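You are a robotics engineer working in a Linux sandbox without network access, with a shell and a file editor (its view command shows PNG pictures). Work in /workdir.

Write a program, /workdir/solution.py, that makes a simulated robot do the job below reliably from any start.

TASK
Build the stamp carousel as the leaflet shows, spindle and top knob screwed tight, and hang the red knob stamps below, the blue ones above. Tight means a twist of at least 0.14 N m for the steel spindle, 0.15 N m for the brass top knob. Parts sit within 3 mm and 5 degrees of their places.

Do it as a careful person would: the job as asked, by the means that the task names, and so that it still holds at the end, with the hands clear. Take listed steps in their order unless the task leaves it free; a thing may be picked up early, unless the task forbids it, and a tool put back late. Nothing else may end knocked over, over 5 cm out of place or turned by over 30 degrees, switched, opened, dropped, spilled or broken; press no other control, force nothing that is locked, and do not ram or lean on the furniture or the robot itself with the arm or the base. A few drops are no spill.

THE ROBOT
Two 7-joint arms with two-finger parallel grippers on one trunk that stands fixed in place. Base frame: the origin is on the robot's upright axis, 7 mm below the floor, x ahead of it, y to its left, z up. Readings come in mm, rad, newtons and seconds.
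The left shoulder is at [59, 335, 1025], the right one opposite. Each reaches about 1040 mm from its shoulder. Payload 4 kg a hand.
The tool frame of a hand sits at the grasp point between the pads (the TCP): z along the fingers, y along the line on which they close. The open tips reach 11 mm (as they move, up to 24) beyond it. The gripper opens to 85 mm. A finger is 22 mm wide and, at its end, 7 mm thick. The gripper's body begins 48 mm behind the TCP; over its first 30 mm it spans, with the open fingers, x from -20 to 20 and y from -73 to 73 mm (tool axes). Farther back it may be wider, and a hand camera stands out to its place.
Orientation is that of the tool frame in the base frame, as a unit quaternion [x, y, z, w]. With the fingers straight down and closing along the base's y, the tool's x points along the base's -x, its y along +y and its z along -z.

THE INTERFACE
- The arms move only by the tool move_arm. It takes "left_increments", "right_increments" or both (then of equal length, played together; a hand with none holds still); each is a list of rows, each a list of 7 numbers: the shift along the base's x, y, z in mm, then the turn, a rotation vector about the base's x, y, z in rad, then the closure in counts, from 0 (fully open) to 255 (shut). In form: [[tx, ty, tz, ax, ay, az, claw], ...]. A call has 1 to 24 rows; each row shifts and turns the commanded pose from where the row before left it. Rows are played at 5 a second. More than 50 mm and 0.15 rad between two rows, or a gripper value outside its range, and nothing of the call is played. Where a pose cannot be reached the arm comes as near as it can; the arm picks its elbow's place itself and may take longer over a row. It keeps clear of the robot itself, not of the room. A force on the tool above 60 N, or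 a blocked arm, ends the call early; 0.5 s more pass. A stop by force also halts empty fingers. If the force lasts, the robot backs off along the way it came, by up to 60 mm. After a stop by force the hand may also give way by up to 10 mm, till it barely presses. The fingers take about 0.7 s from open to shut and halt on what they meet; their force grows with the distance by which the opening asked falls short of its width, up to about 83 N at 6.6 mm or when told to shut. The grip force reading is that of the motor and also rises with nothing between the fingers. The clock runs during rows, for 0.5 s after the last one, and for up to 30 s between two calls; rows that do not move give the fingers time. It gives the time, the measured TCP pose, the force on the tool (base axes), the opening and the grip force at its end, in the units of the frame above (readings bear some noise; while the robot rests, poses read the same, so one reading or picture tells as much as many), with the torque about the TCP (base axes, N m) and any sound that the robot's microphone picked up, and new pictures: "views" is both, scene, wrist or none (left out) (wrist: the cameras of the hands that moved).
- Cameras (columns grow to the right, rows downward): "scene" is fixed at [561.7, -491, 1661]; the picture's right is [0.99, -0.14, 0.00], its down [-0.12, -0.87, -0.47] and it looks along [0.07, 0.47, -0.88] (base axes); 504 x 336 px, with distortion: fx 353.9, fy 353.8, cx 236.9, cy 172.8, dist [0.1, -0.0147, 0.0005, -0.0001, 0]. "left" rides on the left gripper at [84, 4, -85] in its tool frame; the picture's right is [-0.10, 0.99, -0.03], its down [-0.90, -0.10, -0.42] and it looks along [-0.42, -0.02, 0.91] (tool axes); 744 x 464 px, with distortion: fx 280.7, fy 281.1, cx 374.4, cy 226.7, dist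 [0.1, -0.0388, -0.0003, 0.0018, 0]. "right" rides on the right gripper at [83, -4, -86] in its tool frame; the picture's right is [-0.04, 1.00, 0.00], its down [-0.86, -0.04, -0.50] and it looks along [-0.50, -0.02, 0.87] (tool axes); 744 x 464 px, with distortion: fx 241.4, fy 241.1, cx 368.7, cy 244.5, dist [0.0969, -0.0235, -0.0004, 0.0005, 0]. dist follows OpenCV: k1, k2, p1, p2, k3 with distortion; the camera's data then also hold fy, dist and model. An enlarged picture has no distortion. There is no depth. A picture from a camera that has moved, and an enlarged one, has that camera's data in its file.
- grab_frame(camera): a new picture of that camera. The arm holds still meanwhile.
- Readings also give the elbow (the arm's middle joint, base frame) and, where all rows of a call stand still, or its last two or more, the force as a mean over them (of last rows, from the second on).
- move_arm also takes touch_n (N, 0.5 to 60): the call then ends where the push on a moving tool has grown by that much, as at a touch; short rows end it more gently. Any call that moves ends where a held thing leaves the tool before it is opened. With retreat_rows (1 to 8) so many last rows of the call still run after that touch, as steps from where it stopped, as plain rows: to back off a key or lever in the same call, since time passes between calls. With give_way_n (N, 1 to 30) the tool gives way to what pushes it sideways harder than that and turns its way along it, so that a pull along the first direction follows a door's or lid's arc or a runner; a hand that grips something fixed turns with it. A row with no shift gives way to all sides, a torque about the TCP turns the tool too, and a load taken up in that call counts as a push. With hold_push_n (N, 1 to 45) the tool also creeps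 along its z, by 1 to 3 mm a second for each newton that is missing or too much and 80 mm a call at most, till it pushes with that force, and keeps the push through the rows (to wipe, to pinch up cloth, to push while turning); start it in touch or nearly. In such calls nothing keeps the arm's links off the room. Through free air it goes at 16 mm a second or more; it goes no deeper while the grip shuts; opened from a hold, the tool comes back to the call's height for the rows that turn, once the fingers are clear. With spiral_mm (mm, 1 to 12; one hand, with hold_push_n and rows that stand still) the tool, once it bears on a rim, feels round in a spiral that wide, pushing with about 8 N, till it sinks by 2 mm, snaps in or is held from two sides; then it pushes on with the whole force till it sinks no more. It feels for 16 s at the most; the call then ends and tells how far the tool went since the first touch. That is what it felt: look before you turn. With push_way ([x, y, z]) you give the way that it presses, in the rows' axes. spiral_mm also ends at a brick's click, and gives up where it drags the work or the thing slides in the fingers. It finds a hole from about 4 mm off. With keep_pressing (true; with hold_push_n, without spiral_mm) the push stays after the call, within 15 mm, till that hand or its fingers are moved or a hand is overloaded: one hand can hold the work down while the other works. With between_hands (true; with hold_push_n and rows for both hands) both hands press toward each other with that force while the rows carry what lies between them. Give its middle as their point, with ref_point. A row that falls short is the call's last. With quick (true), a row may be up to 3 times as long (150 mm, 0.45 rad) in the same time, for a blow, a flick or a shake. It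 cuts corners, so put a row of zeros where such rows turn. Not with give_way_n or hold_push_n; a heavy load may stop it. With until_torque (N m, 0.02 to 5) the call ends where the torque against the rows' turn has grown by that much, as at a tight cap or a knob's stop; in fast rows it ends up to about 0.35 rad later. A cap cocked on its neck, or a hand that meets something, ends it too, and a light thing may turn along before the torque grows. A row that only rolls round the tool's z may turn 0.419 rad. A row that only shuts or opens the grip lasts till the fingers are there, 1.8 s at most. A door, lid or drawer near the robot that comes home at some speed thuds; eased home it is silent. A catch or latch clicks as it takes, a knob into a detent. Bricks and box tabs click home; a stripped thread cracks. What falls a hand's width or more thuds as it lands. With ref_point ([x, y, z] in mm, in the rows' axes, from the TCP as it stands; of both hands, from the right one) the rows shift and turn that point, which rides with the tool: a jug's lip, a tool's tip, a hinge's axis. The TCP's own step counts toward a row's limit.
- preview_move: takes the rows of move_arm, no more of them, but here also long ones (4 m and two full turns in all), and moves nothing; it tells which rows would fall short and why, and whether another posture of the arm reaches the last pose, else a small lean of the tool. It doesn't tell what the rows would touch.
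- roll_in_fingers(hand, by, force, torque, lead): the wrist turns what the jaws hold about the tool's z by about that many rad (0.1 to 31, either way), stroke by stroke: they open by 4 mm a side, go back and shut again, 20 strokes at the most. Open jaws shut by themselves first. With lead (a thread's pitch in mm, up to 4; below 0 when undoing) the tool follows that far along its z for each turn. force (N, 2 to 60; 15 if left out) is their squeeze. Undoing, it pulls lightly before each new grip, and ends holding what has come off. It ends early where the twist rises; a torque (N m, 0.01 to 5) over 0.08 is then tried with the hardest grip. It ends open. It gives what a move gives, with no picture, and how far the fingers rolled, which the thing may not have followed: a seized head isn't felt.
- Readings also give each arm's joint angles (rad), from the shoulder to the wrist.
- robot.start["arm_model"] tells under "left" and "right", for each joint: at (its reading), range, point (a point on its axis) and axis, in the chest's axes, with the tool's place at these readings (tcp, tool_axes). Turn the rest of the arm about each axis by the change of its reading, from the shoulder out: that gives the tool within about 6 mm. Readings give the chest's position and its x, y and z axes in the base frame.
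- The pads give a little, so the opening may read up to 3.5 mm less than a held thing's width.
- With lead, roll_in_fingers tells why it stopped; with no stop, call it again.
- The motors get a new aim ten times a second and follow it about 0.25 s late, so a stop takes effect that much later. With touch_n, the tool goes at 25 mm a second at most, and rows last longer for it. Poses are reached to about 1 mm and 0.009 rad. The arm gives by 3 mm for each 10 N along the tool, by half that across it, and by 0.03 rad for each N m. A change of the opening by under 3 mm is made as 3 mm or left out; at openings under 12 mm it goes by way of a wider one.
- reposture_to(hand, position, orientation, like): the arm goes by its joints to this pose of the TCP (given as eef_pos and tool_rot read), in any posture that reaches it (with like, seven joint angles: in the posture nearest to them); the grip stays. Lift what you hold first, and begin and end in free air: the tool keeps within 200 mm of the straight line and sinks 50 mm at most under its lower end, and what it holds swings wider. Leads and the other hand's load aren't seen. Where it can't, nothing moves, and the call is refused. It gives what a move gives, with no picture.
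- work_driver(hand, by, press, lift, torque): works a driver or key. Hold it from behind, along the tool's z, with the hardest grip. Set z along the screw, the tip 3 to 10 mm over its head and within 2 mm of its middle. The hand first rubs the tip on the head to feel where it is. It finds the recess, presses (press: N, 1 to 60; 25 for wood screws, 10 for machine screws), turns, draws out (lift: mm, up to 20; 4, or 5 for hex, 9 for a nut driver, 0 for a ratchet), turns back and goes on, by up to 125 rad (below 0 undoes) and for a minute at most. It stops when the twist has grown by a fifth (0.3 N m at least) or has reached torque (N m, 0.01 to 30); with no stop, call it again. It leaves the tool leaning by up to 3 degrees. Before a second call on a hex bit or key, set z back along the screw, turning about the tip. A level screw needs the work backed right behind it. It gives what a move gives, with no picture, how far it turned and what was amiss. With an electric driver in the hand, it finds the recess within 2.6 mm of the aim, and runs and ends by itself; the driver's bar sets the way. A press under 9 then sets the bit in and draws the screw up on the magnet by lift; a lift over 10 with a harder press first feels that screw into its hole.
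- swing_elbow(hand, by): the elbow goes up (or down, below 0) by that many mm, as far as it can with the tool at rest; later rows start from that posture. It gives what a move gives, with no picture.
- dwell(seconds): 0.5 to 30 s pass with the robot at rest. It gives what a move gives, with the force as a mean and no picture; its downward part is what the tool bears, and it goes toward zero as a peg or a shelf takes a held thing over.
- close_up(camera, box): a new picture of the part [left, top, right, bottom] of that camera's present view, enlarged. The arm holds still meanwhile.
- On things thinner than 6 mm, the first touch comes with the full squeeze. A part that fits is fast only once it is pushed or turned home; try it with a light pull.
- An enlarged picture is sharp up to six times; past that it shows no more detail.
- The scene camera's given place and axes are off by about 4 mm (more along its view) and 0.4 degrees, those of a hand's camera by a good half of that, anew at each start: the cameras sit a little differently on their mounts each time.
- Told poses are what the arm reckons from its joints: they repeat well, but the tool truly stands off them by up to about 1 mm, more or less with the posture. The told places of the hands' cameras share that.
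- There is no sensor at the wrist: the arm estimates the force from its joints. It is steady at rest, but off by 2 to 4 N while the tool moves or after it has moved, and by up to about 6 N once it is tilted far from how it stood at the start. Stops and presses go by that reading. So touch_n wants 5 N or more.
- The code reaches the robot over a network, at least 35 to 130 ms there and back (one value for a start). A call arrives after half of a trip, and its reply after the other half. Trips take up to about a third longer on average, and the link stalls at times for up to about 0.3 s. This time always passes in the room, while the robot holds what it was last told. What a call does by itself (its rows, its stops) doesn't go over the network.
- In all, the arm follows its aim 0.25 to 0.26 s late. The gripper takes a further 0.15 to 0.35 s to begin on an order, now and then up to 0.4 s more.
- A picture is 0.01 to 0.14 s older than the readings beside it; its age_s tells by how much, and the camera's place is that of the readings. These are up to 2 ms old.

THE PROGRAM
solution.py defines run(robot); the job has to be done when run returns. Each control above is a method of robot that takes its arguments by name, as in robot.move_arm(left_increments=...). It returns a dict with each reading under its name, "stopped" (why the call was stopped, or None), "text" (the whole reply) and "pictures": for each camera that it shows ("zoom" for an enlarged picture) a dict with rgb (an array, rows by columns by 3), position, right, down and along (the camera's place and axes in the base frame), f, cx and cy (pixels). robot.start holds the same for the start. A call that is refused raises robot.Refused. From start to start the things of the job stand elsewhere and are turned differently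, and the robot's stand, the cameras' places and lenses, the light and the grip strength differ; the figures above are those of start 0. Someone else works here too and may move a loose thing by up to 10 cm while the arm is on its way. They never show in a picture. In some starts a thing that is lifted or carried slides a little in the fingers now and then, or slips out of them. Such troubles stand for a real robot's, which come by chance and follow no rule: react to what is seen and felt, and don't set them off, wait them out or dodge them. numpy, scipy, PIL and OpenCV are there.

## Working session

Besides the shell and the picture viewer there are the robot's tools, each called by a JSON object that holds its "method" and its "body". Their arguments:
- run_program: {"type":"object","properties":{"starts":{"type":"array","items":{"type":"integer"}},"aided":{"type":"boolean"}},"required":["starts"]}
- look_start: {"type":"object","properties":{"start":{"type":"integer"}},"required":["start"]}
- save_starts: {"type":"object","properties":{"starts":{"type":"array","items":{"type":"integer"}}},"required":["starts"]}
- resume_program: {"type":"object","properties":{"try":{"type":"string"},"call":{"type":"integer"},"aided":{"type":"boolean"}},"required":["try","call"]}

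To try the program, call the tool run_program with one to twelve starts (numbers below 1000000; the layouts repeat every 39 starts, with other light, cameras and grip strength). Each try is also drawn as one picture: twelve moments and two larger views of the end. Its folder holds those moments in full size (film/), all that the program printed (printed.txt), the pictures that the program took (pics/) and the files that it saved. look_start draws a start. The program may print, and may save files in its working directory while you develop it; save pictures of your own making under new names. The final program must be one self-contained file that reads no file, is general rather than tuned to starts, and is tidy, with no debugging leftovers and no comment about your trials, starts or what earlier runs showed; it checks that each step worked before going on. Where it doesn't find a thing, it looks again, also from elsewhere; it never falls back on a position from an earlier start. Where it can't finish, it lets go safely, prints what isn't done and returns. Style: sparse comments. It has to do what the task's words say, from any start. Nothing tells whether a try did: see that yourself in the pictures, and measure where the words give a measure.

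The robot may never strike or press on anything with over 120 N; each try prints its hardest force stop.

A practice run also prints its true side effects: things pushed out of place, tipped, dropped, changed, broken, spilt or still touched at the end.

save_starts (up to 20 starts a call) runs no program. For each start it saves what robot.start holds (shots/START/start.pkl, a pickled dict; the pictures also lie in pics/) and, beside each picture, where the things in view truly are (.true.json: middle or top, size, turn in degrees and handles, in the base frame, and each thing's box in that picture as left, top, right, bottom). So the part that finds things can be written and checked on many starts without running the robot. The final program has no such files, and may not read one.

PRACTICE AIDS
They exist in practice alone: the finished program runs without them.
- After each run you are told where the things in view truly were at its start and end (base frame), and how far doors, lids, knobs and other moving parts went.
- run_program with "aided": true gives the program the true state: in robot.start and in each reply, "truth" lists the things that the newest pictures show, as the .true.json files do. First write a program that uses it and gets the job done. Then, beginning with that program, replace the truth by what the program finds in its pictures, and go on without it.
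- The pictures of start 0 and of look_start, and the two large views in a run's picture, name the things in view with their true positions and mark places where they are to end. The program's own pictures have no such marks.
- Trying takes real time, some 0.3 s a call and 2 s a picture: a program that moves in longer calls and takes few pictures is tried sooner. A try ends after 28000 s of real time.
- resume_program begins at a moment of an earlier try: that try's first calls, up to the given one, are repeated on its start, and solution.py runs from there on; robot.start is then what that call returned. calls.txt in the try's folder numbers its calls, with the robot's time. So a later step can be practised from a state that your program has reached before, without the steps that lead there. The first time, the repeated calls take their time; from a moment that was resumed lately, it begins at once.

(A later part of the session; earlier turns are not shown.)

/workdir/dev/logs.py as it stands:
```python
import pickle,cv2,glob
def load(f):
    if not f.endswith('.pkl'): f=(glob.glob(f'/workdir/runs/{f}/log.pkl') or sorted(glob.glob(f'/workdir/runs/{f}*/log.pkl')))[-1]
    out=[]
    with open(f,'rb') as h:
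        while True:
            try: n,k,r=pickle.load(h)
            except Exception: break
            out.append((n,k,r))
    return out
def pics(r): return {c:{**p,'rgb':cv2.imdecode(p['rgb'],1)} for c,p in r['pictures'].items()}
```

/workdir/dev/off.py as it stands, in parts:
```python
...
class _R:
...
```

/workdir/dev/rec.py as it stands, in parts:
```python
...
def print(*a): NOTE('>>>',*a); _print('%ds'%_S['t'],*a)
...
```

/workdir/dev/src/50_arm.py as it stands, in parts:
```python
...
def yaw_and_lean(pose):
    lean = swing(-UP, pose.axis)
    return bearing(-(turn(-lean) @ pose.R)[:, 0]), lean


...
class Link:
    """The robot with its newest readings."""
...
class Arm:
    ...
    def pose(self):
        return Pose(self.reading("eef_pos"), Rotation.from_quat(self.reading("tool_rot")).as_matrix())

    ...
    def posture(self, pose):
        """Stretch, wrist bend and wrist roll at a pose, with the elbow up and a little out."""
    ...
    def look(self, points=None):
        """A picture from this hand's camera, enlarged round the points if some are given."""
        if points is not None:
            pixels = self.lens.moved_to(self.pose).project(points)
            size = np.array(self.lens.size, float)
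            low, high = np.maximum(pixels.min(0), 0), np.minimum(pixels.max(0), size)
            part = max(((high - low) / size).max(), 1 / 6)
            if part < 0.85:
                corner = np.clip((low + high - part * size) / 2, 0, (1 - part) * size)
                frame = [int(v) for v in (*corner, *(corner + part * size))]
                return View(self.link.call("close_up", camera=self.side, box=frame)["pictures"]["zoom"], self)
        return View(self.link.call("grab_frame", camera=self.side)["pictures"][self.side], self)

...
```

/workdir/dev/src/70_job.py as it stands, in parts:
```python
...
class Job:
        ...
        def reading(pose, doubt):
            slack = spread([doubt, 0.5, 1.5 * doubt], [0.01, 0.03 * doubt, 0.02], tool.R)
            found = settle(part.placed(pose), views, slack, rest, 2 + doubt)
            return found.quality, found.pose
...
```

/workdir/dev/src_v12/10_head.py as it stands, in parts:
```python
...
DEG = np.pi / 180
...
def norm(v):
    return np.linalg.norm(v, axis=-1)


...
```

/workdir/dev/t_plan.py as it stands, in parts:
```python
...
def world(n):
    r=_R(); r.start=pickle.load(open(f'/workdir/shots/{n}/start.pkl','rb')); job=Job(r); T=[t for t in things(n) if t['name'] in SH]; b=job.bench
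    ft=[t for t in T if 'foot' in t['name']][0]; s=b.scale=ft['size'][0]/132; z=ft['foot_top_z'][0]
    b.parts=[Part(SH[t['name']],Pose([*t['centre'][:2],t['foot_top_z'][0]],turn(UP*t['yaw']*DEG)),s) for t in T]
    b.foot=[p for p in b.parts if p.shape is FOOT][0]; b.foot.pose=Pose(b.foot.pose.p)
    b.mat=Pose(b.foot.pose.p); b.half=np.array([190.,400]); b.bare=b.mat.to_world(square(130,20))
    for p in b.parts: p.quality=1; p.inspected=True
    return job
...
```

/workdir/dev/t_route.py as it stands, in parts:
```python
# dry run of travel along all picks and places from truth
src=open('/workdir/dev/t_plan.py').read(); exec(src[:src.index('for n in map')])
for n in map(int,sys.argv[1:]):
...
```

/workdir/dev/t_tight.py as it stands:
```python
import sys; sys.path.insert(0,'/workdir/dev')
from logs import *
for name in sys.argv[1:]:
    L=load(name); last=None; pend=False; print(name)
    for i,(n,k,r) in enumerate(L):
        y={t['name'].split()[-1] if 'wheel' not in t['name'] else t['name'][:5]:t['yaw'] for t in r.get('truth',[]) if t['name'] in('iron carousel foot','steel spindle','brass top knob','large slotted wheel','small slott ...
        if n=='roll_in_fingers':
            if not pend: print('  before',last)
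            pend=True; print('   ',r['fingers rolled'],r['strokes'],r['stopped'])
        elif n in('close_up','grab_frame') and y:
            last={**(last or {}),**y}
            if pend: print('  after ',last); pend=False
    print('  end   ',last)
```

{"method": "run_program", "body": {"starts": [14,24,19,30,32,34,35,36], "aided": true}}

```text
start 14: the program ran to its end; ended at 1612 s after 746 calls; force stops 0; side effects: none; picture: runs/014_start14/film.png
truly, at the start (base frame, mm): iron carousel foot middle [423.0, -81.0, 773.0], turned -97.0 degrees; brass spacer tube middle [434.0, -209.0, 781.0], turned -156.0 degrees; large slotted wheel middle [550.0, 254.0, 768.0], turned 76.0 degrees; red knob stamp middle [378.0, -356.0, 786.0], turned 46.0 degrees; red knob stamp middle [243.0, 15.0, 778.0], turned 176.0 degrees; red knob stamp middle [445.0, -431.0, 778.0], turned 16.0 degrees; red knob stamp middle [311.0, -31.0, 786.0], turned -106.0 degrees; red knob stamp middle [379.0, -235.0, 786.0], turned -74.0 degrees; black spacer tube middle [594.0, -26.0, 763.0], turned 89.0 degrees; small slotted wheel middle [305.0, 260.0, 768.0], turned -59.0 degrees; blue knob stamp middle [514.0, -123.0, 786.0], turned 14.0 degrees; blue knob stamp middle [325.0, -291.0, 786.0], turned 139.0 degrees; blue knob stamp middle [554.0, -58.0, 786.0], turned -150.0 degrees; blue knob stamp middle [310.0, -351.0, 786.0], turned -74.0 degrees; steel spindle middle [516.0, 25.0, 846.0], turned 91.0 degrees; brass top knob middle [239.0, -89.0, 761.0], turned 44.0 degrees
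truly, at the end (base frame, mm): iron carousel foot middle [422.0, -82.0, 773.0], turned -109.0 degrees; brass spacer tube middle [422.0, -81.0, 820.0], turned -164.0 degrees; large slotted wheel middle [421.0, -81.0, 856.0], turned 30.0 degrees; red knob stamp middle [397.0, -134.0, 835.0], turned -159.0 degrees; red knob stamp middle [464.0, -120.0, 835.0], turned 89.0 degrees; red knob stamp middle [364.0, -75.0, 835.0], turned 43.0 degrees; red knob stamp middle [410.0, -25.0, 835.0], turned 177.0 degrees; red knob stamp middle [471.0, -53.0, 835.0], turned -48.0 degrees; black spacer tube middle [422.0, -82.0, 896.0], turned -35.0 degrees; small slotted wheel middle [422.0, -82.0, 936.0], turned -150.0 degrees; blue knob stamp middle [389.0, -102.0, 915.0], turned 115.0 degrees; blue knob stamp middle [455.0, -63.0, 915.0], turned 124.0 degrees; blue knob stamp middle [402.0, -49.0, 915.0], turned -90.0 degrees; blue knob stamp middle [441.0, -115.0, 915.0], turned -148.0 degrees; steel spindle middle [422.0, -82.0, 868.0], turned -62.0 degrees; brass top knob middle [422.0, -82.0, 960.0], turned -82.0 degrees
322s the part left the fingers
325s Trying again: the brass tube is not on the carousel.
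563s Trying again: the part left the fingers.
947s Trying again: the part left the fingers.
1288s Trying again: the part left the fingers.
1611s The carousel is built and all stamps hang on it.

start 24: the program ran to its end; ended at 1142 s after 474 calls; force stops 0; side effects: none; picture: runs/014_start24/film.png
truly, at the start (base frame, mm): iron carousel foot middle [550.0, 38.0, 759.0], turned -96.0 degrees; brass spacer tube middle [401.0, 153.0, 767.0], turned 109.0 degrees; large slotted wheel middle [546.0, 311.0, 754.0], turned 83.0 degrees; red knob stamp middle [406.0, -260.0, 772.0], turned 132.0 degrees; red knob stamp middle [400.0, 80.0, 772.0], turned -112.0 degrees; red knob stamp middle [558.0, -175.0, 772.0], turned -20.0 degrees; red knob stamp middle [422.0, -31.0, 772.0], turned -38.0 degrees; red knob stamp middle [455.0, -269.0, 772.0], turned -6.0 degrees; black spacer tube middle [515.0, 116.0, 771.0], turned 81.0 degrees; small slotted wheel middle [353.0, 271.0, 754.0], turned -153.0 degrees; blue knob stamp middle [352.0, -264.0, 772.0], turned 145.0 degrees; blue knob stamp middle [370.0, -207.0, 772.0], turned -103.0 degrees; blue knob stamp middle [578.0, -230.0, 772.0], turned 116.0 degrees; blue knob stamp middle [464.0, -371.0, 747.0], turned -6.0 degrees; steel spindle middle [570.0, 147.0, 831.0], turned 179.0 degrees; brass top knob middle [483.0, 203.0, 755.0], turned 172.0 degrees
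truly, at the end (base frame, mm): iron carousel foot middle [549.0, 38.0, 759.0], turned -97.0 degrees; brass spacer tube middle [549.0, 37.0, 805.0], turned 138.0 degrees; large slotted wheel middle [549.0, 37.0, 841.0], turned 75.0 degrees; red knob stamp middle [569.0, -16.0, 820.0], turned 139.0 degrees; red knob stamp middle [563.0, 93.0, 820.0], turned -111.0 degrees; red knob stamp middle [502.0, 69.0, 820.0], turned 37.0 degrees; red knob stamp middle [606.0, 41.0, 820.0], turned -20.0 degrees; red knob stamp middle [505.0, 1.0, 820.0], turned -57.0 degrees; black spacer tube middle [549.0, 38.0, 880.0], turned 4.0 degrees; small slotted wheel middle [549.0, 38.0, 920.0], turned 147.0 degrees; blue knob stamp middle [581.0, 17.0, 899.0], turned 68.0 degrees; blue knob stamp middle [529.0, 6.0, 899.0], turned -90.0 degrees; blue knob stamp middle [518.0, 57.0, 899.0], turned 68.0 degrees; blue knob stamp middle [569.0, 69.0, 899.0], turned -148.0 degrees; steel spindle middle [549.0, 38.0, 853.0], turned -93.0 degrees; brass top knob middle [549.0, 38.0, 944.0], turned -84.0 degrees
1141s The carousel is built and all stamps hang on it.

start 19: the program ran to its end; ended at 1175 s after 498 calls; force stops 0; side effects: none; picture: runs/014_start19/film.png
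truly, at the start (base frame, mm): iron carousel foot middle [465.0, -11.0, 761.0], turned 112.0 degrees; brass spacer tube middle [317.0, -93.0, 761.0], turned -145.0 degrees; large slotted wheel middle [559.0, 397.0, 753.0], turned -141.0 degrees; red knob stamp middle [352.0, 67.0, 774.0], turned 69.0 degrees; red knob stamp middle [305.0, 114.0, 770.0], turned 137.0 degrees; red knob stamp middle [492.0, -180.0, 774.0], turned -110.0 degrees; red knob stamp middle [576.0, -253.0, 774.0], turned -44.0 degrees; red knob stamp middle [595.0, 16.0, 774.0], turned -114.0 degrees; black spacer tube middle [327.0, 386.0, 766.0], turned 130.0 degrees; small slotted wheel middle [369.0, 291.0, 755.0], turned -82.0 degrees; blue knob stamp middle [419.0, 207.0, 774.0], turned 114.0 degrees; blue knob stamp middle [642.0, -272.0, 774.0], turned -174.0 degrees; blue knob stamp middle [318.0, -183.0, 766.0], turned -111.0 degrees; blue knob stamp middle [429.0, -383.0, 749.0], turned 177.0 degrees; steel spindle middle [562.0, 173.0, 835.0], turned -75.0 degrees; brass top knob middle [313.0, -2.0, 748.0], turned 4.0 degrees
truly, at the end (base frame, mm): iron carousel foot middle [466.0, -11.0, 761.0], turned 97.0 degrees; large slotted wheel middle [465.0, -10.0, 846.0], turned -94.0 degrees; red knob stamp middle [503.0, 36.0, 824.0], turned 45.0 degrees; red knob stamp middle [462.0, -70.0, 824.0], turned 74.0 degrees; red knob stamp middle [408.0, -25.0, 824.0], turned -6.0 degrees; red knob stamp middle [521.0, -32.0, 824.0], turned 37.0 degrees; red knob stamp middle [434.0, 39.0, 824.0], turned -171.0 degrees; black spacer tube middle [466.0, -11.0, 887.0], turned 25.0 degrees; small slotted wheel middle [466.0, -11.0, 928.0], turned -148.0 degrees; blue knob stamp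 middle [446.0, 22.0, 907.0], turned 102.0 degrees; blue knob stamp middle [499.0, 10.0, 907.0], turned -157.0 degrees; blue knob stamp middle [433.0, -32.0, 907.0], turned -138.0 degrees; blue knob stamp middle [486.0, -44.0, 907.0], turned 153.0 degrees; steel spindle middle [466.0, -11.0, 859.0], turned -74.0 degrees; brass top knob middle [466.0, -11.0, 954.0], turned 39.0 degrees
336s Trying again: the brass tube did not go on.
442s Trying again: the red stamp is not where it was.
1174s The carousel is built and all stamps hang on it.

start 30: the program ran to its end; ended at 1138 s after 453 calls; force stops 0; side effects: none; picture: runs/014_start30/film.png
truly, at the start (base frame, mm): iron carousel foot middle [539.0, 51.0, 772.0], turned -79.0 degrees; brass spacer tube middle [391.0, 95.0, 780.0], turned 12.0 degrees; large slotted wheel middle [608.0, 361.0, 766.0], turned 72.0 degrees; red knob stamp middle [560.0, -168.0, 785.0], turned -139.0 degrees; red knob stamp middle [394.0, 23.0, 785.0], turned -18.0 degrees; red knob stamp middle [516.0, -114.0, 785.0], turned 88.0 degrees; red knob stamp middle [561.0, -270.0, 785.0], turned -168.0 degrees; red knob stamp middle [670.0, -171.0, 785.0], turned 120.0 degrees; black spacer tube middle [525.0, 232.0, 784.0], turned -91.0 degrees; small slotted wheel middle [414.0, 346.0, 766.0], turned 31.0 degrees; blue knob stamp middle [494.0, -257.0, 785.0], turned 2.0 degrees; blue knob stamp middle [654.0, 26.0, 785.0], turned 115.0 degrees; blue knob stamp middle [486.0, -288.0, 785.0], turned 98.0 degrees; blue knob stamp middle [640.0, -43.0, 785.0], turned 98.0 degrees; steel spindle middle [656.0, 145.0, 847.0], turned 53.0 degrees; brass top knob middle [518.0, 139.0, 767.0], turned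 -53.0 degrees
truly, at the end (base frame, mm): iron carousel foot middle [539.0, 51.0, 772.0], turned -80.0 degrees; brass spacer tube middle [540.0, 51.0, 821.0], turned 42.0 degrees; large slotted wheel middle [539.0, 51.0, 857.0], turned 11.0 degrees; red knob stamp middle [485.0, 76.0, 836.0], turned -58.0 degrees; red knob stamp middle [598.0, 62.0, 836.0], turned -67.0 degrees; red knob stamp middle [547.0, 111.0, 836.0], turned 94.0 degrees; red knob stamp middle [569.0, -2.0, 836.0], turned -124.0 degrees; red knob stamp middle [499.0, 7.0, 836.0], turned 169.0 degrees; black spacer tube middle [539.0, 51.0, 899.0], turned -121.0 degrees; small slotted wheel middle [539.0, 51.0, 941.0], turned 11.0 degrees; blue knob stamp middle [500.0, 44.0, 919.0], turned -18.0 degrees; blue knob stamp middle [531.0, 90.0, 919.0], turned 50.0 degrees; blue knob stamp middle [546.0, 11.0, 919.0], turned 140.0 degrees; blue knob stamp middle [578.0, 59.0, 919.0], turned 154.0 degrees; steel spindle middle [539.0, 51.0, 871.0], turned 56.0 degrees; brass top knob middle [539.0, 51.0, 967.0], turned 25.0 degrees
108s Trying again: the spindle could not be lined up.
1137s The carousel is built and all stamps hang on it.

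start 32: the program ran to its end; ended at 1270 s after 554 calls; force stops 0; side effects: none; picture: runs/014_start32/film.png
truly, at the start (base frame, mm): iron carousel foot middle [462.0, 62.0, 770.0], turned -83.0 degrees; brass spacer tube middle [637.0, 156.0, 778.0], turned -102.0 degrees; large slotted wheel middle [497.0, 294.0, 764.0], turned -141.0 degrees; red knob stamp middle [561.0, -120.0, 783.0], turned 164.0 degrees; red knob stamp middle [592.0, -36.0, 783.0], turned 25.0 degrees; red knob stamp middle [526.0, -263.0, 783.0], turned -35.0 degrees; red knob stamp middle [338.0, -251.0, 783.0], turned 144.0 degrees; red knob stamp middle [417.0, -241.0, 783.0], turned 169.0 degrees; black spacer tube middle [629.0, -79.0, 783.0], turned -160.0 degrees; small slotted wheel middle [339.0, 243.0, 764.0], turned 164.0 degrees; blue knob stamp middle [560.0, -196.0, 783.0], turned 28.0 degrees; blue knob stamp middle [325.0, 48.0, 783.0], turned -19.0 degrees; blue knob stamp middle [578.0, 106.0, 783.0], turned 38.0 degrees; blue knob stamp middle [452.0, -31.0, 783.0], turned 38.0 degrees; steel spindle middle [596.0, 175.0, 847.0], turned 3.0 degrees; brass top knob middle [437.0, 193.0, 765.0], turned 20.0 degrees
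truly, at the end (base frame, mm): iron carousel foot middle [462.0, 63.0, 770.0], turned -88.0 degrees; brass spacer tube middle [462.0, 63.0, 820.0], turned -154.0 degrees; large slotted wheel middle [462.0, 64.0, 857.0], turned -160.0 degrees; red knob stamp middle [522.0, 46.0, 835.0], turned 163.0 degrees; red knob stamp middle [497.0, 114.0, 835.0], turned -25.0 degrees; red knob stamp middle [404.0, 42.0, 835.0], turned -29.0 degrees; red knob stamp middle [464.0, 2.0, 835.0], turned 160.0 degrees; red knob stamp middle [425.0, 112.0, 835.0], turned 103.0 degrees; black spacer tube middle [463.0, 63.0, 900.0], turned -121.0 degrees; small slotted wheel middle [462.0, 63.0, 943.0], turned 160.0 degrees; blue knob stamp middle [449.0, 25.0, 921.0], turned 62.0 degrees; blue knob stamp middle [476.0, 102.0, 921.0], turned 7.0 degrees; blue knob stamp middle [424.0, 76.0, 921.0], turned 3.0 degrees; blue knob stamp middle [500.0, 49.0, 921.0], turned -176.0 degrees; steel spindle middle [462.0, 63.0, 871.0], turned -6.0 degrees; brass top knob middle [462.0, 63.0, 969.0], turned -96.0 degrees
421s Trying again: the red stamp is not where it was.
435s Trying again: the part left the fingers.
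1269s The carousel is built and all stamps hang on it.

start 34: the program ran to its end; ended at 1105 s after 462 calls; force stops 0; side effects: none; picture: runs/014_start34/film.png
truly, at the start (base frame, mm): iron carousel foot middle [460.0, -66.0, 761.0], turned -94.0 degrees; brass spacer tube middle [364.0, 14.0, 769.0], turned -98.0 degrees; large slotted wheel middle [544.0, 255.0, 753.0], turned -77.0 degrees; red knob stamp middle [256.0, 75.0, 766.0], turned -45.0 degrees; red knob stamp middle [384.0, -237.0, 774.0], turned 3.0 degrees; red knob stamp middle [310.0, -82.0, 774.0], turned 103.0 degrees; red knob stamp middle [356.0, -466.0, 766.0], turned 44.0 degrees; red knob stamp middle [462.0, -367.0, 774.0], turned 168.0 degrees; black spacer tube middle [504.0, -208.0, 773.0], turned -51.0 degrees; small slotted wheel middle [372.0, 265.0, 753.0], turned 46.0 degrees; blue knob stamp middle [543.0, -92.0, 774.0], turned 31.0 degrees; blue knob stamp middle [540.0, -261.0, 774.0], turned -157.0 degrees; blue knob stamp middle [322.0, -287.0, 774.0], turned 22.0 degrees; blue knob stamp middle [234.0, -317.0, 766.0], turned -97.0 degrees; steel spindle middle [506.0, 23.0, 833.0], turned 13.0 degrees; brass top knob middle [312.0, -162.0, 756.0], turned -68.0 degrees
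truly, at the end (base frame, mm): iron carousel foot middle [458.0, -63.0, 761.0], turned -108.0 degrees; brass spacer tube middle [458.0, -63.0, 807.0], turned -94.0 degrees; large slotted wheel middle [458.0, -63.0, 842.0], turned -114.0 degrees; red knob stamp middle [507.0, -35.0, 822.0], turned 30.0 degrees; red knob stamp middle [500.0, -101.0, 822.0], turned -40.0 degrees; red knob stamp middle [433.0, -116.0, 822.0], turned 53.0 degrees; red knob stamp middle [446.0, -7.0, 822.0], turned 101.0 degrees; red knob stamp middle [401.0, -57.0, 822.0], turned -169.0 degrees; black spacer tube middle [458.0, -63.0, 882.0], turned -19.0 degrees; small slotted wheel middle [458.0, -63.0, 922.0], turned -41.0 degrees; blue knob stamp middle [432.0, -91.0, 901.0], turned 35.0 degrees; blue knob stamp middle [482.0, -35.0, 901.0], turned -139.0 degrees; blue knob stamp middle [486.0, -88.0, 901.0], turned -36.0 degrees; blue knob stamp middle [429.0, -39.0, 901.0], turned 41.0 degrees; steel spindle middle [458.0, -63.0, 855.0], turned -99.0 degrees; brass top knob middle [458.0, -63.0, 946.0], turned 153.0 degrees
1104s The carousel is built and all stamps hang on it.

start 35: the program ran to its end; ended at 1090 s after 488 calls; force stops 0; side effects: none; picture: runs/014_start35/film.png
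truly, at the start (base frame, mm): iron carousel foot middle [555.0, -67.0, 766.0], turned -103.0 degrees; brass spacer tube middle [438.0, 7.0, 774.0], turned 92.0 degrees; large slotted wheel middle [609.0, 234.0, 760.0], turned 130.0 degrees; red knob stamp middle [424.0, -142.0, 779.0], turned 150.0 degrees; red knob stamp middle [479.0, -261.0, 779.0], turned -71.0 degrees; red knob stamp middle [690.0, -312.0, 779.0], turned -73.0 degrees; red knob stamp middle [512.0, -313.0, 779.0], turned 75.0 degrees; red knob stamp middle [438.0, -396.0, 779.0], turned 99.0 degrees; black spacer tube middle [648.0, -61.0, 779.0], turned -150.0 degrees; small slotted wheel middle [412.0, 246.0, 760.0], turned -15.0 degrees; blue knob stamp middle [392.0, 70.0, 779.0], turned 93.0 degrees; blue knob stamp middle [499.0, -373.0, 779.0], turned -41.0 degrees; blue knob stamp middle [419.0, -190.0, 779.0], turned 123.0 degrees; blue knob stamp middle [411.0, -63.0, 779.0], turned 94.0 degrees; steel spindle middle [636.0, 83.0, 843.0], turned -46.0 degrees; brass top knob middle [693.0, 0.0, 761.0], turned -53.0 degrees
truly, at the end (base frame, mm): iron carousel foot middle [555.0, -67.0, 766.0], turned -103.0 degrees; brass spacer tube middle [555.0, -66.0, 816.0], turned -54.0 degrees; large slotted wheel middle [555.0, -67.0, 854.0], turned 127.0 degrees; red knob stamp middle [497.0, -86.0, 831.0], turned 138.0 degrees; red knob stamp middle [556.0, -128.0, 831.0], turned -160.0 degrees; red knob stamp middle [615.0, -84.0, 831.0], turned -76.0 degrees; red knob stamp middle [519.0, -16.0, 831.0], turned 37.0 degrees; black spacer tube middle [555.0, -67.0, 897.0], turned -161.0 degrees; small slotted wheel middle [555.0, -67.0, 940.0], turned 57.0 degrees; blue knob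 stamp middle [521.0, -45.0, 917.0], turned 124.0 degrees; blue knob stamp middle [589.0, -89.0, 917.0], turned -89.0 degrees; blue knob stamp middle [577.0, -32.0, 917.0], turned 136.0 degrees; blue knob stamp middle [533.0, -100.0, 917.0], turned 106.0 degrees; steel spindle middle [555.0, -67.0, 867.0], turned -75.0 degrees; brass top knob middle [555.0, -67.0, 966.0], turned -63.0 degrees
1089s The carousel is built and all stamps hang on it.

start 36: the program ran to its end; ended at 1172 s after 402 calls; force stops 0; side effects: cr knob is still touched; picture: runs/014_start36/film.png
truly, at the start (base frame, mm): iron carousel foot middle [447.0, 11.0, 774.0], turned 176.0 degrees; brass spacer tube middle [314.0, 207.0, 781.0], turned 1.0 degrees; large slotted wheel middle [476.0, 314.0, 768.0], turned -85.0 degrees; red knob stamp middle [347.0, -85.0, 787.0], turned 104.0 degrees; red knob stamp middle [348.0, -170.0, 787.0], turned -44.0 degrees; red knob stamp middle [409.0, -323.0, 787.0], turned 157.0 degrees; red knob stamp middle [274.0, 18.0, 782.0], turned 92.0 degrees; red knob stamp middle [485.0, -83.0, 787.0], turned 69.0 degrees; black spacer tube middle [316.0, 136.0, 786.0], turned 87.0 degrees; small slotted wheel middle [337.0, 310.0, 768.0], turned -42.0 degrees; blue knob stamp middle [513.0, -318.0, 787.0], turned 171.0 degrees; blue knob stamp middle [537.0, -120.0, 787.0], turned -92.0 degrees; blue knob stamp middle [303.0, -99.0, 787.0], turned -48.0 degrees; blue knob stamp middle [659.0, -173.0, 762.0], turned 69.0 degrees; steel spindle middle [530.0, 109.0, 847.0], turned -122.0 degrees; brass top knob middle [304.0, 95.0, 769.0], turned -54.0 degrees
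truly, at the end (base frame, mm): iron carousel foot middle [450.0, 10.0, 774.0], turned 171.0 degrees; brass spacer tube middle [450.0, 10.0, 821.0], turned -14.0 degrees; large slotted wheel middle [450.0, 9.0, 857.0], turned 37.0 degrees; red knob stamp middle [497.0, 43.0, 836.0], turned 36.0 degrees; red knob stamp middle [497.0, -24.0, 836.0], turned -94.0 degrees; red knob stamp middle [432.0, -46.0, 836.0], turned 153.0 degrees; red knob stamp middle [432.0, 64.0, 836.0], turned 155.0 degrees; red knob stamp middle [392.0, 9.0, 836.0], turned 41.0 degrees; black spacer tube middle [450.0, 10.0, 897.0], turned 102.0 degrees; small slotted wheel middle [450.0, 10.0, 938.0], turned -89.0 degrees; blue knob stamp middle [512.0, -318.0, 787.0], turned 171.0 degrees; blue knob stamp middle [537.0, -120.0, 787.0], turned -92.0 degrees; blue knob stamp middle [303.0, -99.0, 787.0], turned -48.0 degrees; blue knob stamp middle [659.0, -173.0, 762.0], turned 69.0 degrees; steel spindle middle [450.0, 10.0, 870.0], turned 129.0 degrees; brass top knob middle [361.0, 92.0, 798.0], turned -137.0 degrees
414s Trying again: the spindle is not screwed down tight.
1052s the part left the fingers
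1055s Trying again: the knob is not on the carousel.
1149s Trying again: the arm fell short.
1166s Trying again: the way is out of reach.
1166s Trying again: the way is out of reach.
1166s Trying again: the way is out of reach.
1166s Trying again: the way is out of reach.
1166s Trying again: the way is out of reach.
1166s Trying again: the way is out of reach.
1166s Stopped: the way is out of reach.
1166s Trying again: the way is out of reach.
1166s Trying again: the way is out of reach.
1166s Trying again: the way is out of reach.
1166s Trying again: the way is out of reach.
1166s Trying again: the way is out of reach.
1166s Trying again: the way is out of reach.
1166s Trying again: the way is out of reach.
1166s Trying again: the way is out of reach.
1166s Stopped: the way is out of reach.
1166s Not done: the knob is not on; 4 of the blue stamps are not in place.
```

```bash
cd /workdir; cat > dev/score.py <<'EOF'
# end state of aided runs from the last truths
import sys; sys.path.insert(0,'/workdir/dev')
from logs import *; import numpy as np
for name in sys.argv[1:]:
    name=name.split('/')[-1]; L=load(name); T=[]
    for n,k,r in [x for x in L if x[0] in('close_up','grab_frame')][:-5:-1]:
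        for t in r.get('truth',[]):
            if 'centre' in t and not any(o['name']==t['name'] and np.linalg.norm(np.subtract(o['centre'],t['centre']))<8 for o in T): T.append(t)
    g=lambda w:[t for t in T if w in t['name']]
    try:
        f=g('foot')[0]; s=g('large')[0]['size'][0]/156; c=np.array(f['centre'][:2]); z=f['foot_top_z'][0]; out=[]
        for w,h in (('spindle',24),('brass sp',42),('large',94),('black',118),('small',180),('top knob',205)):
            t=g(w); out.append('%.1f'%(t[0]['foot_top_z'][0]-z-h*s) if t else '-')
        for w,r in (('red',62),('blue',41)): out.append(w+' '+' '.join('%.1f'%(np.linalg.norm(t['centre'][:2]-c)-r*s) for t in g(w+' knob')))
        print(name,'z',' '.join(out),'tilt',max(t['tilt'] for t in T if np.linalg.norm(t['centre'][:2]-c)<80),'yaw',(g('small')[0]['yaw']-g('large')[0]['yaw']+9)%18-9)
    except IndexError: print(name,'incomplete')
EOF
python3 dev/score.py runs/013_* runs/014_*; echo; awk '$1>=33 && $1<=100 || $1>=335' runs/014_start36/notes.txt | grep -v "cand\| watch\|hung" | cut -c1-160 | head -56
```

```text
013_start0 z -0.2 0.2 0.2 0.1 -0.2 0.8 red -0.8 -0.4 -0.2 -0.3 0.2 blue 0.0 -1.2 -1.0 -0.2 tilt 0 yaw 0.0
013_start12 z -0.2 0.2 0.2 0.1 0.8 0.8 red 0.4 -0.2 -0.9 -0.1 0.4 blue 0.2 0.2 -0.8 1.2 tilt 0 yaw 0.0
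013_start14 z 0.7 1.0 0.6 -117.7 -167.3 -197.5 red 0.6 -0.7 0.2 -0.2 0.4 blue 155.8 193.6 94.9 254.6 tilt 0 yaw -5.0
013_start17 z -0.4 0.1 0.4 0.0 0.6 0.3 red -0.2 -1.0 -0.9 0.1 -1.3 blue 1.2 -0.7 0.3 -0.7 tilt 0 yaw -1.0
014_start14 z 0.7 1.0 0.6 1.3 1.7 1.5 red 0.1 -1.0 0.8 0.6 -0.7 blue 0.5 -0.0 0.5 -0.0 tilt 180 yaw 0.0
014_start19 z 0.9 0.6 0.6 0.5 0.9 0.9 red 0.2 -0.5 0.1 -0.7 -0.3 blue -0.8 -0.3 -0.3 -0.8 tilt 0 yaw 0.0
014_start24 z 0.8 0.2 1.2 1.1 0.8 0.8 red 0.4 -0.5 -0.9 -0.2 0.3 blue 0.4 -0.1 -1.5 -1.0 tilt 0 yaw 0.0
014_start30 z 0.8 0.3 1.0 0.8 1.8 1.6 red -0.5 0.0 0.5 0.9 -0.5 blue -0.1 0.1 0.9 0.1 tilt 0 yaw 0.0
014_start32 z 0.2 0.3 -0.4 -0.2 0.2 0.3 red 0.8 0.3 0.1 -0.6 -0.2 blue -0.6 0.7 -0.6 -0.2 tilt 0 yaw -4.0
014_start34 z 0.8 0.2 0.2 1.1 0.8 0.8 red -0.8 -0.6 1.4 0.0 0.1 blue 0.4 -1.0 -0.3 -0.2 tilt 0 yaw 1.0
014_start35 z 0.2 0.3 0.6 0.8 1.2 1.3 red -0.6 -0.6 0.8 0.8 0.8 blue -0.2 -0.2 0.6 -1.1 tilt 0 yaw 2.0
014_start36 z 0.5 0.7 1.0 0.6 0.5 -191.9 red -0.6 -0.0 0.8 -1.1 -0.0 blue 295.4 118.1 144.6 239.4 tilt 0 yaw 0.0

37 90s pick spindle left 0 [530.6 108.8 909.8] [-0.7 -0.6 -0.1] 0.8
44 99s   sight 0.764 [-0.1 1.0 -0.3] 0.226
47 100s   sight 0.763 [0.4 -0.3 -0.1] 0.255
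49 105s      ! move_arm stopped in row 14 (left hand): the force on the tool changed by as muc
50 106s   lowered 5.9 [0.2 -0.9 -2.4]
54 108s   confirm spindle [0.0 0.0 5.8] 0.798
56 171s   roll 15.0 6 [447.5 10.9 941.2] 15.5 None
57 241s   roll 15.0 6 [447.4 11.1 940.5] 15.1 None
58 324s      ! roll_in_fingers it turns too hard, or the strokes slip, at about 0.16 N m
58 324s   roll 11.8 7 [448.4 11.4 939.1] 15.1 it turns too hard, or the strokes slip, at about 0.16 N m
59 398s   roll 14.0 5 [449.7 8.4 939.9] 15.5 None
66 414s   confirm spindle [0.1 0.2 -0.5] 0.786
66 414s >>> Trying again: the spindle is not screwed down tight.
69 417s pick spindle left 0 [450.4 9.2 932.0] [-0.5 -0.0 -0.1] 0.608
72 483s   roll 7.9 8 [449.1 9.9 940.5] 15.5 None
73 548s   roll 12.6 5 [451.3 9.2 939.5] 15.5 None
74 615s   roll 12.6 5 [449.4 10.0 938.7] 15.5 None
75 681s   roll 7.4 7 [449.6 9.5 939.8] 15.1 None
78 688s      ! move_arm stopped in row 8 (left hand): the torque grew by the amount asked; the
82 691s   confirm spindle [0.0 -0.1 -0.1] 0.782
91 699s inspect brass tube 0.722 [314.6 207.1 780.5] 0.0838
91 699s fetch brass tube 0.351 3.1 3.6
94 706s pick brass tube left 0.46 [314.6 207.1 798.4] [-0.4 -0.2 -0.0] 0.619
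353 1105s again [0.0 0.0 0.0] ()
362 1130s inspect knob 0.71 [361.0 90.7 770.0] 179.4
362 1130s fetch knob 1000.0 0.806 8.8
362 1130s move over knob 13.8 2.3
367 1149s >>> Trying again: the arm fell short.
367 1149s fetch knob 1000.0 0.679 8.7
367 1149s move over knob 13.9 2.3
371 1161s pick knob right 2.3 [361.0 90.7 764.3] [-0.9 0.1 0.0] 0.721
375 1166s      ! right hand would fall short row 5, 6, 7, 8, 9, 10, 11, 12, 13, 14, 15, 16, 17 (row 5: the arm would meet the robot's body; short by 8.0 mm and 
376 1166s      ! right hand would fall short row 5, 6, 7, 8, 9, 10, 11, 12, 13, 14, 15, 16, 17 (row 5: the arm would meet the robot's body; short by 8.0 mm and 
376 1166s >>> Trying again: the way is out of reach.
377 1166s      ! right hand would fall short row 9, 10, 11, 12, 13, 14, 15, 16, 17, 18, 19 (row 9: joint 3, 5 at its end (1 is at the shoulder); short by 8.0 mm
378 1166s      ! right hand would fall short row 9, 10, 11, 12, 13, 14, 15, 16, 17, 18, 19 (row 9: joint 3, 5 at its end (1 is at the shoulder); short by 8.0 mm
378 1166s >>> Trying again: the way is out of reach.
379 1166s      ! right hand would fall short row 5, 6, 7, 8, 9, 10, 11, 12, 13, 14, 15, 16, 17 (row 5: the arm would meet the robot's body; short by 8.0 mm and 
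380 1166s      ! right hand would fall short row 5, 6, 7, 8, 9, 10, 11, 12, 13, 14, 15, 16, 17 (row 5: the arm would meet the robot's body; short by 8.0 mm and 
380 1166s >>> Trying again: the way is out of reach.
381 1166s      ! right hand would fall short row 3, 4, 5, 6, 7, 8, 9, 10, 11, 12, 13, 14 (row 3: the arm would meet the robot's body; short by 4.0 mm and 0.105 
382 1166s      ! right hand would fall short row 3, 4, 5, 6, 7, 8, 9, 10, 11, 12, 13, 14 (row 3: the arm would meet the robot's body; short by 4.0 mm and 0.105 
382 1166s >>> Trying again: the way is out of reach.
383 1166s      ! right hand would fall short row 5, 6, 7, 8, 9, 10, 11, 12, 13, 14, 15, 16, 17 (row 5: the arm would meet the robot's body; short by 8.0 mm and 
384 1166s      ! right hand would fall short row 5, 6, 7, 8, 9, 10, 11, 12, 13, 14, 15, 16, 17 (row 5: the arm would meet the robot's body; short by 8.0 mm and 
384 1166s >>> Trying again: the way is out of reach.
385 1166s      ! right hand would fall short row 3, 4, 5, 6, 7, 8, 9, 10, 11, 12, 13, 14 (row 3: the arm would meet the robot's body; short by 4.0 mm and 0.105 
386 1166s      ! right hand would fall short row 3, 4, 5, 6, 7, 8, 9, 10, 11, 12, 13, 14 (row 3: the arm would meet the robot's body; short by 4.0 mm and 0.105 
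386 1166s >>> Trying again: the way is out of reach.
386 1166s >>> Stopped: the way is out of reach.
386 1166s Traceback (most recent call last):
  File "solution.py", line 1748, in run
    work()
    ~~~~^^
  File "solution.py", line 1703, in build
    self.persist(self.mount, shape)
```

```bash
cd /workdir && python3 dev/t_tight.py 014_start36 | head -16; for n in 14 19 24 30 32 34 35; do python3 dev/t_tight.py 014_start$n | grep -v None | sed -E "s/'large.*//" | tr '\n' ' ' | sed 's/the twist at the wrist rose to the torque asked for/ok/g; s/  */ /g'; echo; done; awk '$1>=312 && $1<=331' runs/014_start36/notes.txt | grep -v "cand\| watch\|hung" | cut -c1-130; python3 - <<'EOF'
exec(open('/workdir/dev/off.py').read())
L=load('014_start36'); r=_R(); r.start={**L[0][2],'pictures':pics(L[0][2])}
link=Link(r); arms={s:Arm(link,s) for s in('left','right')}
for i,(n,k,rep) in enumerate(L[:379]):
    if n!='preview_move': link.now.update(rep)
    if i>=364 and n=='move_arm':
        a=arms['right']; print(i,a.pose.p,a.pose.axis,'yaw %.2f'%yaw_and_lean(a.pose)[0],np.array(a.posture(a.pose)),a.reading('joint angles'),a.reading('elbow'))
    if i in(375,377): print([v for kk,v in rep.items() if 'short' in kk])
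EOF
```

```text
014_start36
  before {'foot': 176.0, 'large': -85.0, 'small': -42.0, 'spindle': -137.0, 'knob': -54.0}
    14.992 6 None
    14.992 6 None
    11.833 7 it turns too hard, or the strokes slip, at about 0.16 N m
    13.963 5 None
  after  {'foot': 172.0, 'large': -85.0, 'small': -42.0, 'spindle': 129.0, 'knob': -54.0}
  before {'foot': 172.0, 'large': -85.0, 'small': -42.0, 'spindle': 129.0, 'knob': -54.0}
    7.854 8 None
    12.566 5 None
    12.566 5 None
    7.383 7 None
  after  {'foot': 171.0, 'large': -85.0, 'small': -42.0, 'spindle': 129.0, 'knob': -54.0}
  end    {'foot': 171.0, 'large': 37.0, 'small': -89.0, 'spindle': 129.0, 'knob': -138.0}
014_start14 before {'foot': -97.0, 11.013 6 ok after {'foot': -97.0, before {'foot': -97.0, 11.903 6 ok after {'foot': -109.0, end {'foot': -109.0, 
014_start19 before {'foot': 112.0, 13.544 6 ok after {'foot': 111.0, before {'foot': 111.0, 2.618 3 ok after {'foot': 97.0, end {'foot': 97.0, 
014_start24 before {'foot': -96.0, 12.217 6 ok after {'foot': -96.0, before {'foot': -96.0, 1.257 3 ok after {'foot': -97.0, end {'foot': -97.0, 
014_start30 before {'foot': -79.0, 13.317 8 ok after {'foot': -80.0, before {'foot': -80.0, 2.513 3 ok after {'foot': -80.0, end {'foot': -80.0, 
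014_start32 before {'foot': -83.0, 8.744 5 ok after {'foot': -83.0, before {'foot': -83.0, 8.936 5 ok after {'foot': -88.0, end {'foot': -88.0, 
014_start34 before {'foot': -94.0, 10.105 6 ok after {'foot': -98.0, before {'foot': -98.0, 10.105 6 ok after {'foot': -108.0, end {'foot': -108.0, 
014_start35 before {'foot': -103.0, 3.176 4 ok after {'foot': -103.0, before {'foot': -103.0, 2.967 4 ok after {'foot': -103.0, end {'foot': -103.0, 
318 1044s pick knob right 0 [304.1 94.3 774.6] [0.5 0.9 0.1] 0.753
323 1052s      ! move_arm stopped in row 5 (right hand): the held thing left the tool; the comma
323 1052s >>> the part left the fingers
327 1055s   confirm knob [-0.0 -0.0 8.0] 0.0898
327 1055s >>> Trying again: the knob is not on the carousel.
364 [ 429.9 -371.5 1057.9] [ 0.21  0.65 -0.73] yaw 2.62 [464.08   1.26  -0.11] [-0.31  0.27  0.47  1.81 -0.78  1.53  0.47] [ 169.2 -371.2 1429. ]
366 [351.4 -49.2 915.1] [ 0.59  0.2  -0.78] yaw -1.11 [282.02  -0.8    0.55] [-1.07 -0.7  -1.6   2.4  -1.58  0.42  2.67] [ -84.   -93.8 1343.2]
367 [336.1  16.7 885.4] [ 0.66  0.11 -0.75] yaw -0.59 [338.03  -1.01   0.11] [-1.81 -0.46 -3.05  2.25 -1.64 -0.6   3.07] [  87. -143. 1401.]
369 [325.8  57.8 857.3] [ 0.7   0.05 -0.72] yaw 2.57 [385.47   1.11  -3.05] [-1.49 -0.65 -2.75  2.08 -1.92 -0.53  0.1 ] [  19.9  -73.9 1357.1]
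370 [318.6  92.1 814.3] [ 0.72  0.01 -0.7 ] yaw 0.00 [427.53   1.15  -0.48] [-1.58 -0.8  -2.95  1.95 -1.9  -0.7  -2.54] [  45.9  -26.9 1317.2]
372 [348.2  91.8 785.1] [ 0.72  0.01 -0.7 ] yaw 0.00 [431.44   1.12  -0.45] [-1.61 -0.88 -2.88  1.93 -1.81 -0.6  -2.61] [  54.1   -4.1 1292. ]
373 [348.1  91.7 785.3] [ 0.72  0.01 -0.7 ] yaw 0.00 [431.04   1.12  -0.45] [-1.6  -0.88 -2.88  1.93 -1.81 -0.6  -2.61] [  53.2   -3.9 1292. ]
374 [348.3  91.9 814.5] [ 0.72  0.01 -0.7 ] yaw 0.00 [430.92   1.13  -0.52] [-1.59 -0.81 -2.86  1.93 -1.9  -0.61 -2.49] [  48.7  -22.8 1312.8]
["row 5, 6, 7, 8, 9, 10, 11, 12, 13, 14, 15, 16, 17 (row 5: the arm would meet the robot's body; short by 8.0 mm and 0.244 rad; no clear posture reaches the last pose from here; it does with the tool turned by [0.209, -0.122, 0.454] rad about the base axes)"]
['row 9, 10, 11, 12, 13, 14, 15, 16, 17, 18, 19 (row 9: joint 3, 5 at its end (1 is at the shoulder); short by 8.0 mm and 0.157 rad; another posture of the arm reaches the last pose)']
```

```bash
cd /workdir && awk '$1>=70 && $1<=122' runs/014_start19/notes.txt | grep -v "cand\|hung" | cut -c1-130 | head -24; echo; awk '$1>=35 && $1<=66' runs/014_start30/notes.txt | grep -v "cand\|hung" | cut -c1-130 | head -20
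```

```text
72 328s   watch [0.9 -0.1 0.8] [3.3 2.2 0.5] (0.63 0.78) ()
72 328s   sight 0.677 [-8.4 0.2 2.7] 5.7
75 330s   watch [0.2 0.3 -0.3] [2.6 2.8 1.4] (0.62 0.8) ()
75 330s   sight 0.659 [0.5 0.3 -0.9] 0.407
77 333s      ! move_arm stopped in row 8 (left hand): the force on the tool changed by as much
78 334s   lowered 166.7 [-1.2 -0.6 -1.5]
80 334s   watch [0.0 0.4 0.0] [2.3 3.0 1.0] (0.59 0.79) ()
80 334s   sight 0.637 [-0.4 -0.1 -0.0] 0.721
81 336s >>> Trying again: the brass tube did not go on.
85 339s   watch [0.8 0.3 -1.9] [2.5 3.3 0.9] (0.64 0.78) ()
85 339s   sight 0.809 [6.8 -0.9 0.6] 6.8
88 340s   watch [0.1 -0.2 -2.0] [1.2 2.6 0.0] (0.69 0.78) ()
88 340s   sight 0.738 [0.8 -0.1 -1.7] 1.0
91 342s   watch [0.0 -0.1 -0.4] [-0.0 0.8 0.8] (0.72 0.79) ()
91 342s   sight 0.752 [-0.3 0.2 0.1] 0.221
94 343s   watch [-0.2 -0.2 -0.1] [-0.1 0.7 0.3] (0.7 0.78) ()
94 343s   sight 0.738 [0.3 -0.1 0.0] 0.127
99 359s      ! move_arm stopped in row 6 (left hand): the force on the tool changed by as much
100 360s   lowered 4.4 [-1.5 0.3 1.3]
104 362s   watch [0.9 0.1 0.1] [-0.4 -0.2 1.7] (0.74 0.73) ()
104 362s   confirm brass tube [0.2 -0.1 0.3] 0.776
113 373s inspect large wheel 0.75 [559.9 396.7 752.4] 4.9
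113 373s fetch large wheel 0.16 2.8 3.0
116 381s pick large wheel left 0.46 [559.9 397.2 758.1] [-0.7 -0.5 0.5] 0.789

37 91s pick spindle left 0 [656.7 145.6 912.1] [-0.7 -0.2 -0.1] 0.736
44 100s   watch [-0.2 0.3 0.0] [-0.5 -1.1 1.1] (0.69) ()
44 100s   sight 0.691 [-0.3 -0.2 -0.7] 0.359
47 102s   watch [0.3 -0.2 -0.2] [-0.3 -1.0 1.1] (0.7) ()
47 102s   sight 0.694 [0.3 -0.4 -0.2] 0.284
50 104s   watch [-0.2 0.3 0.1] [-0.6 -1.2 1.1] (0.69) ()
50 104s   sight 0.691 [-0.1 0.1 -0.3] 0.306
53 105s   watch [-0.1 0.1 0.1] [-0.5 -1.0 1.2] (0.7) ()
53 105s   sight 0.702 [-0.1 -0.1 0.5] 0.305
56 107s   watch [-0.2 -0.3 0.1] [-0.4 -1.0 1.1] (0.7) ()
56 107s   sight 0.716 [0.2 0.1 -0.2] 0.42
57 108s >>> Trying again: the spindle could not be lined up.
61 110s   watch [0.3 -0.2 -0.3] [0.0 -1.0 1.0] (0.7) ()
61 110s   sight 0.68 [-0.1 -0.1 0.3] 0.287
64 112s   watch [0.0 0.1 0.2] [-0.6 -1.3 1.2] (0.69) ()
64 112s   sight 0.701 [-0.5 0.4 -0.8] 0.236
```

```bash
cd /workdir && python3 - <<'EOF'
exec(open('/workdir/dev/off.py').read())
def show(name,side,lo,hi,what):
  L=load(name); r=_R(); r.start={**L[0][2],'pictures':pics(L[0][2])}
  link=Link(r); a=Arm(link,side)
  for i,(n,k,rep) in enumerate(L[:hi]):
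    if n!='preview_move': link.now.update(rep)
    if i>=lo and n=='move_arm':
        rows=np.array(k[side+'_increments']); print(i,len(rows),rows[:,:3].sum(0),rows[:,3:6].sum(0)/DEG,'->',a.pose.p,yaw_and_lean(a.pose)[1]/DEG)
    if i>=lo and n=='close_up' and k['camera']!=side: print('      ',[(t['centre'],t['tilt']) for t in rep['truth'] if any(w in t['name'] for w in what)])
show('014_start30','left',42,62,['foot','spindle']); show('014_start19','left',70,92,['spindle','brass sp'])
a=[cv2.resize(cv2.imread('/workdir/runs/014_start19/'+f),None,fx=.75,fy=.75,interpolation=cv2.INTER_AREA) for f in ('s0075_sight.jpg','s0085_sight.jpg')]
cv2.imwrite('/workdir/my/a.png',np.vstack(a))
EOF
```

```text
42 8 [-116.54  -93.68   21.94] [  0.12   0.12 -15.16] -> [540.   54.8 976.4] [0.51 0.04 0.  ]
       [([539.0, 51.0, 772.0], 0), ([541.0, 55.0, 900.0], 0)]
45 3 [ -0.73  -3.6  -13.2 ] [-0.35 -0.06  0.  ] -> [539.3  51.4 962.9] [ 0.17 -0.19  0.  ]
       [([539.0, 51.0, 772.0], 0), ([540.0, 51.0, 887.0], 0)]
48 2 [-0.45  0.03  0.26] [-0.04  0.28  0.  ] -> [538.8  50.9 962.7] [-0.17  0.19  0.  ]
       [([539.0, 51.0, 772.0], 0), ([539.0, 50.0, 887.0], 0)]
51 2 [0.31 0.28 0.09] [ 0.29 -0.11  0.  ] -> [538.8  50.9 963.2] [-0.17  0.19  0.  ]
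       [([539.0, 51.0, 772.0], 0), ([539.0, 50.0, 887.0], 0)]
54 2 [0.48 0.08 0.04] [ 0.29 -0.08  0.  ] -> [539.5  51.8 963.2] [0.55 0.14 0.  ]
       [([539.0, 51.0, 772.0], 0), ([540.0, 52.0, 887.0], 0)]
57 2 [-0.08 -0.44 -0.24] [-0.42 -0.05 -0.  ] -> [539.9  51.4 963.6] [ 0.12 -0.3   0.  ]
59 5 [ 0.44  3.4  12.1 ] [ 0.13 -0.01 -0.  ] -> [540.1  54.7 974.9] [ 0.17 -0.19  0.  ]
       [([539.0, 51.0, 772.0], 0), ([541.0, 54.0, 899.0], 0)]
70 14 [148.04  84.94 195.1 ] [-0.46  0.24 29.9 ] -> [ 470.1   -2.4 1021.1] [-25.2    6.36   0.  ]
       [([468.0, -10.0, 986.0], 0), ([466.0, -11.0, 859.0], 0)]
73 2 [-1.83 -0.45 -6.02] [-5.65  0.89  0.  ] -> [ 468.3   -3.  1014.9] [-31.01   7.2    0.  ]
       [([466.0, -14.0, 981.0], 6), ([466.0, -11.0, 859.0], 0)]
76 2 [-0.48 -0.23 -0.52] [ 0.1  -0.39 -0.  ] -> [ 468.2   -3.  1014.9] [-30.96   7.37   0.  ]
77 22 [  0.   0. -24.] [0. 0. 0.] -> [ 468.1   -2.5 1010.2] [-30.96   7.37   0.  ]
78 2 [0.  0.  0.3] [0. 0. 0.] -> [ 468.2   -2.6 1010.2] [-30.96   7.37   0.  ]
       [([466.0, -14.0, 976.0], 6), ([466.0, -11.0, 859.0], 0)]
81 3 [ 0.    0.   15.46] [0. 0. 0.] -> [ 468.3   -2.9 1026. ] [-31.01   7.2    0.  ]
83 8 [ 1.52 -1.61 -0.87] [ -0.34  -0.21 -16.06] -> [ 469.7   -4.3 1024.8] [-28.48  15.21   0.  ]
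       [([465.0, -15.0, 991.0], 7), ([466.0, -11.0, 859.0], 0)]
86 3 [ -0.93  -0.94 -10.33] [ 6.29 -2.46 -0.  ] -> [ 468.9   -5.5 1014.5] [-22.01  12.54   0.  ]
       [([465.0, -12.0, 980.0], 1), ([466.0, -11.0, 859.0], 0)]
89 2 [0.35 1.09 0.01] [-0.74  0.71  0.  ] -> [ 468.4   -4.7 1014.3] [-22.99  13.32   0.  ]
       [([465.0, -11.0, 980.0], 1), ([466.0, -11.0, 859.0], 0)]
```

View /workdir/my/a.png

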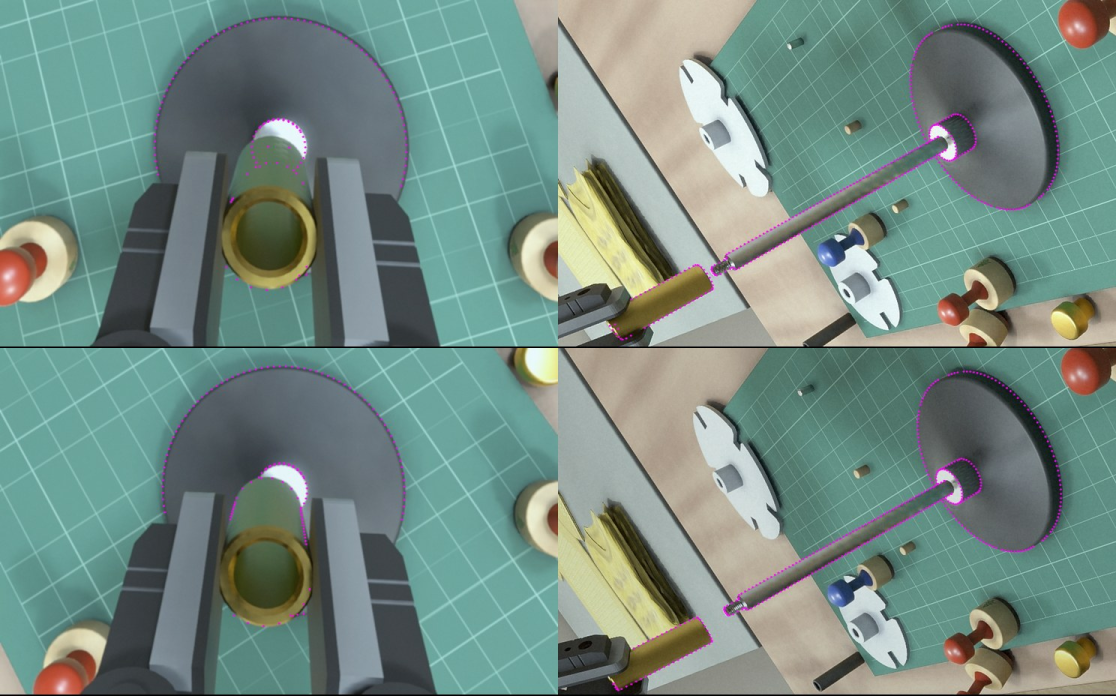

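```bash
cd /workdir && grep "roll" runs/014_start24/notes.txt | tail -1; grep -n "roll" runs/014_start24/calls.txt | tail -1; cat > solution.py <<'EOF'
import numpy as np
def run(robot):
    s=robot.start
    side=min(("left","right"),key=lambda h:abs(s[h+"_eef_pos"][1]))
    other="left" if side=="right" else "right"
    def show():
        r=robot.grab_frame(camera=other)
        print("   ",[(t["name"][:9],t["yaw"]) for t in r["truth"] if any(w in t["name"] for w in("foot","spindle","top knob"))])
    show()
    for tq in (0.12,0.16,0.21,0.21,0.25,0.3,0.4,0.6):
        r=robot.roll_in_fingers(hand=side,by=1.0,force=20,torque=tq,lead=1.0)
        print(tq,r["stopped"],r.get("fingers rolled"),r.get("strokes"),r["time_s"],r.get("heard"))
        show()
EOF
```

```text
332 912s   roll 1.3 3 [549.1 37.9 964.1] 38.0 the twist at the wrist rose to the torque asked for
332:332 912.4 s roll_in_fingers
```

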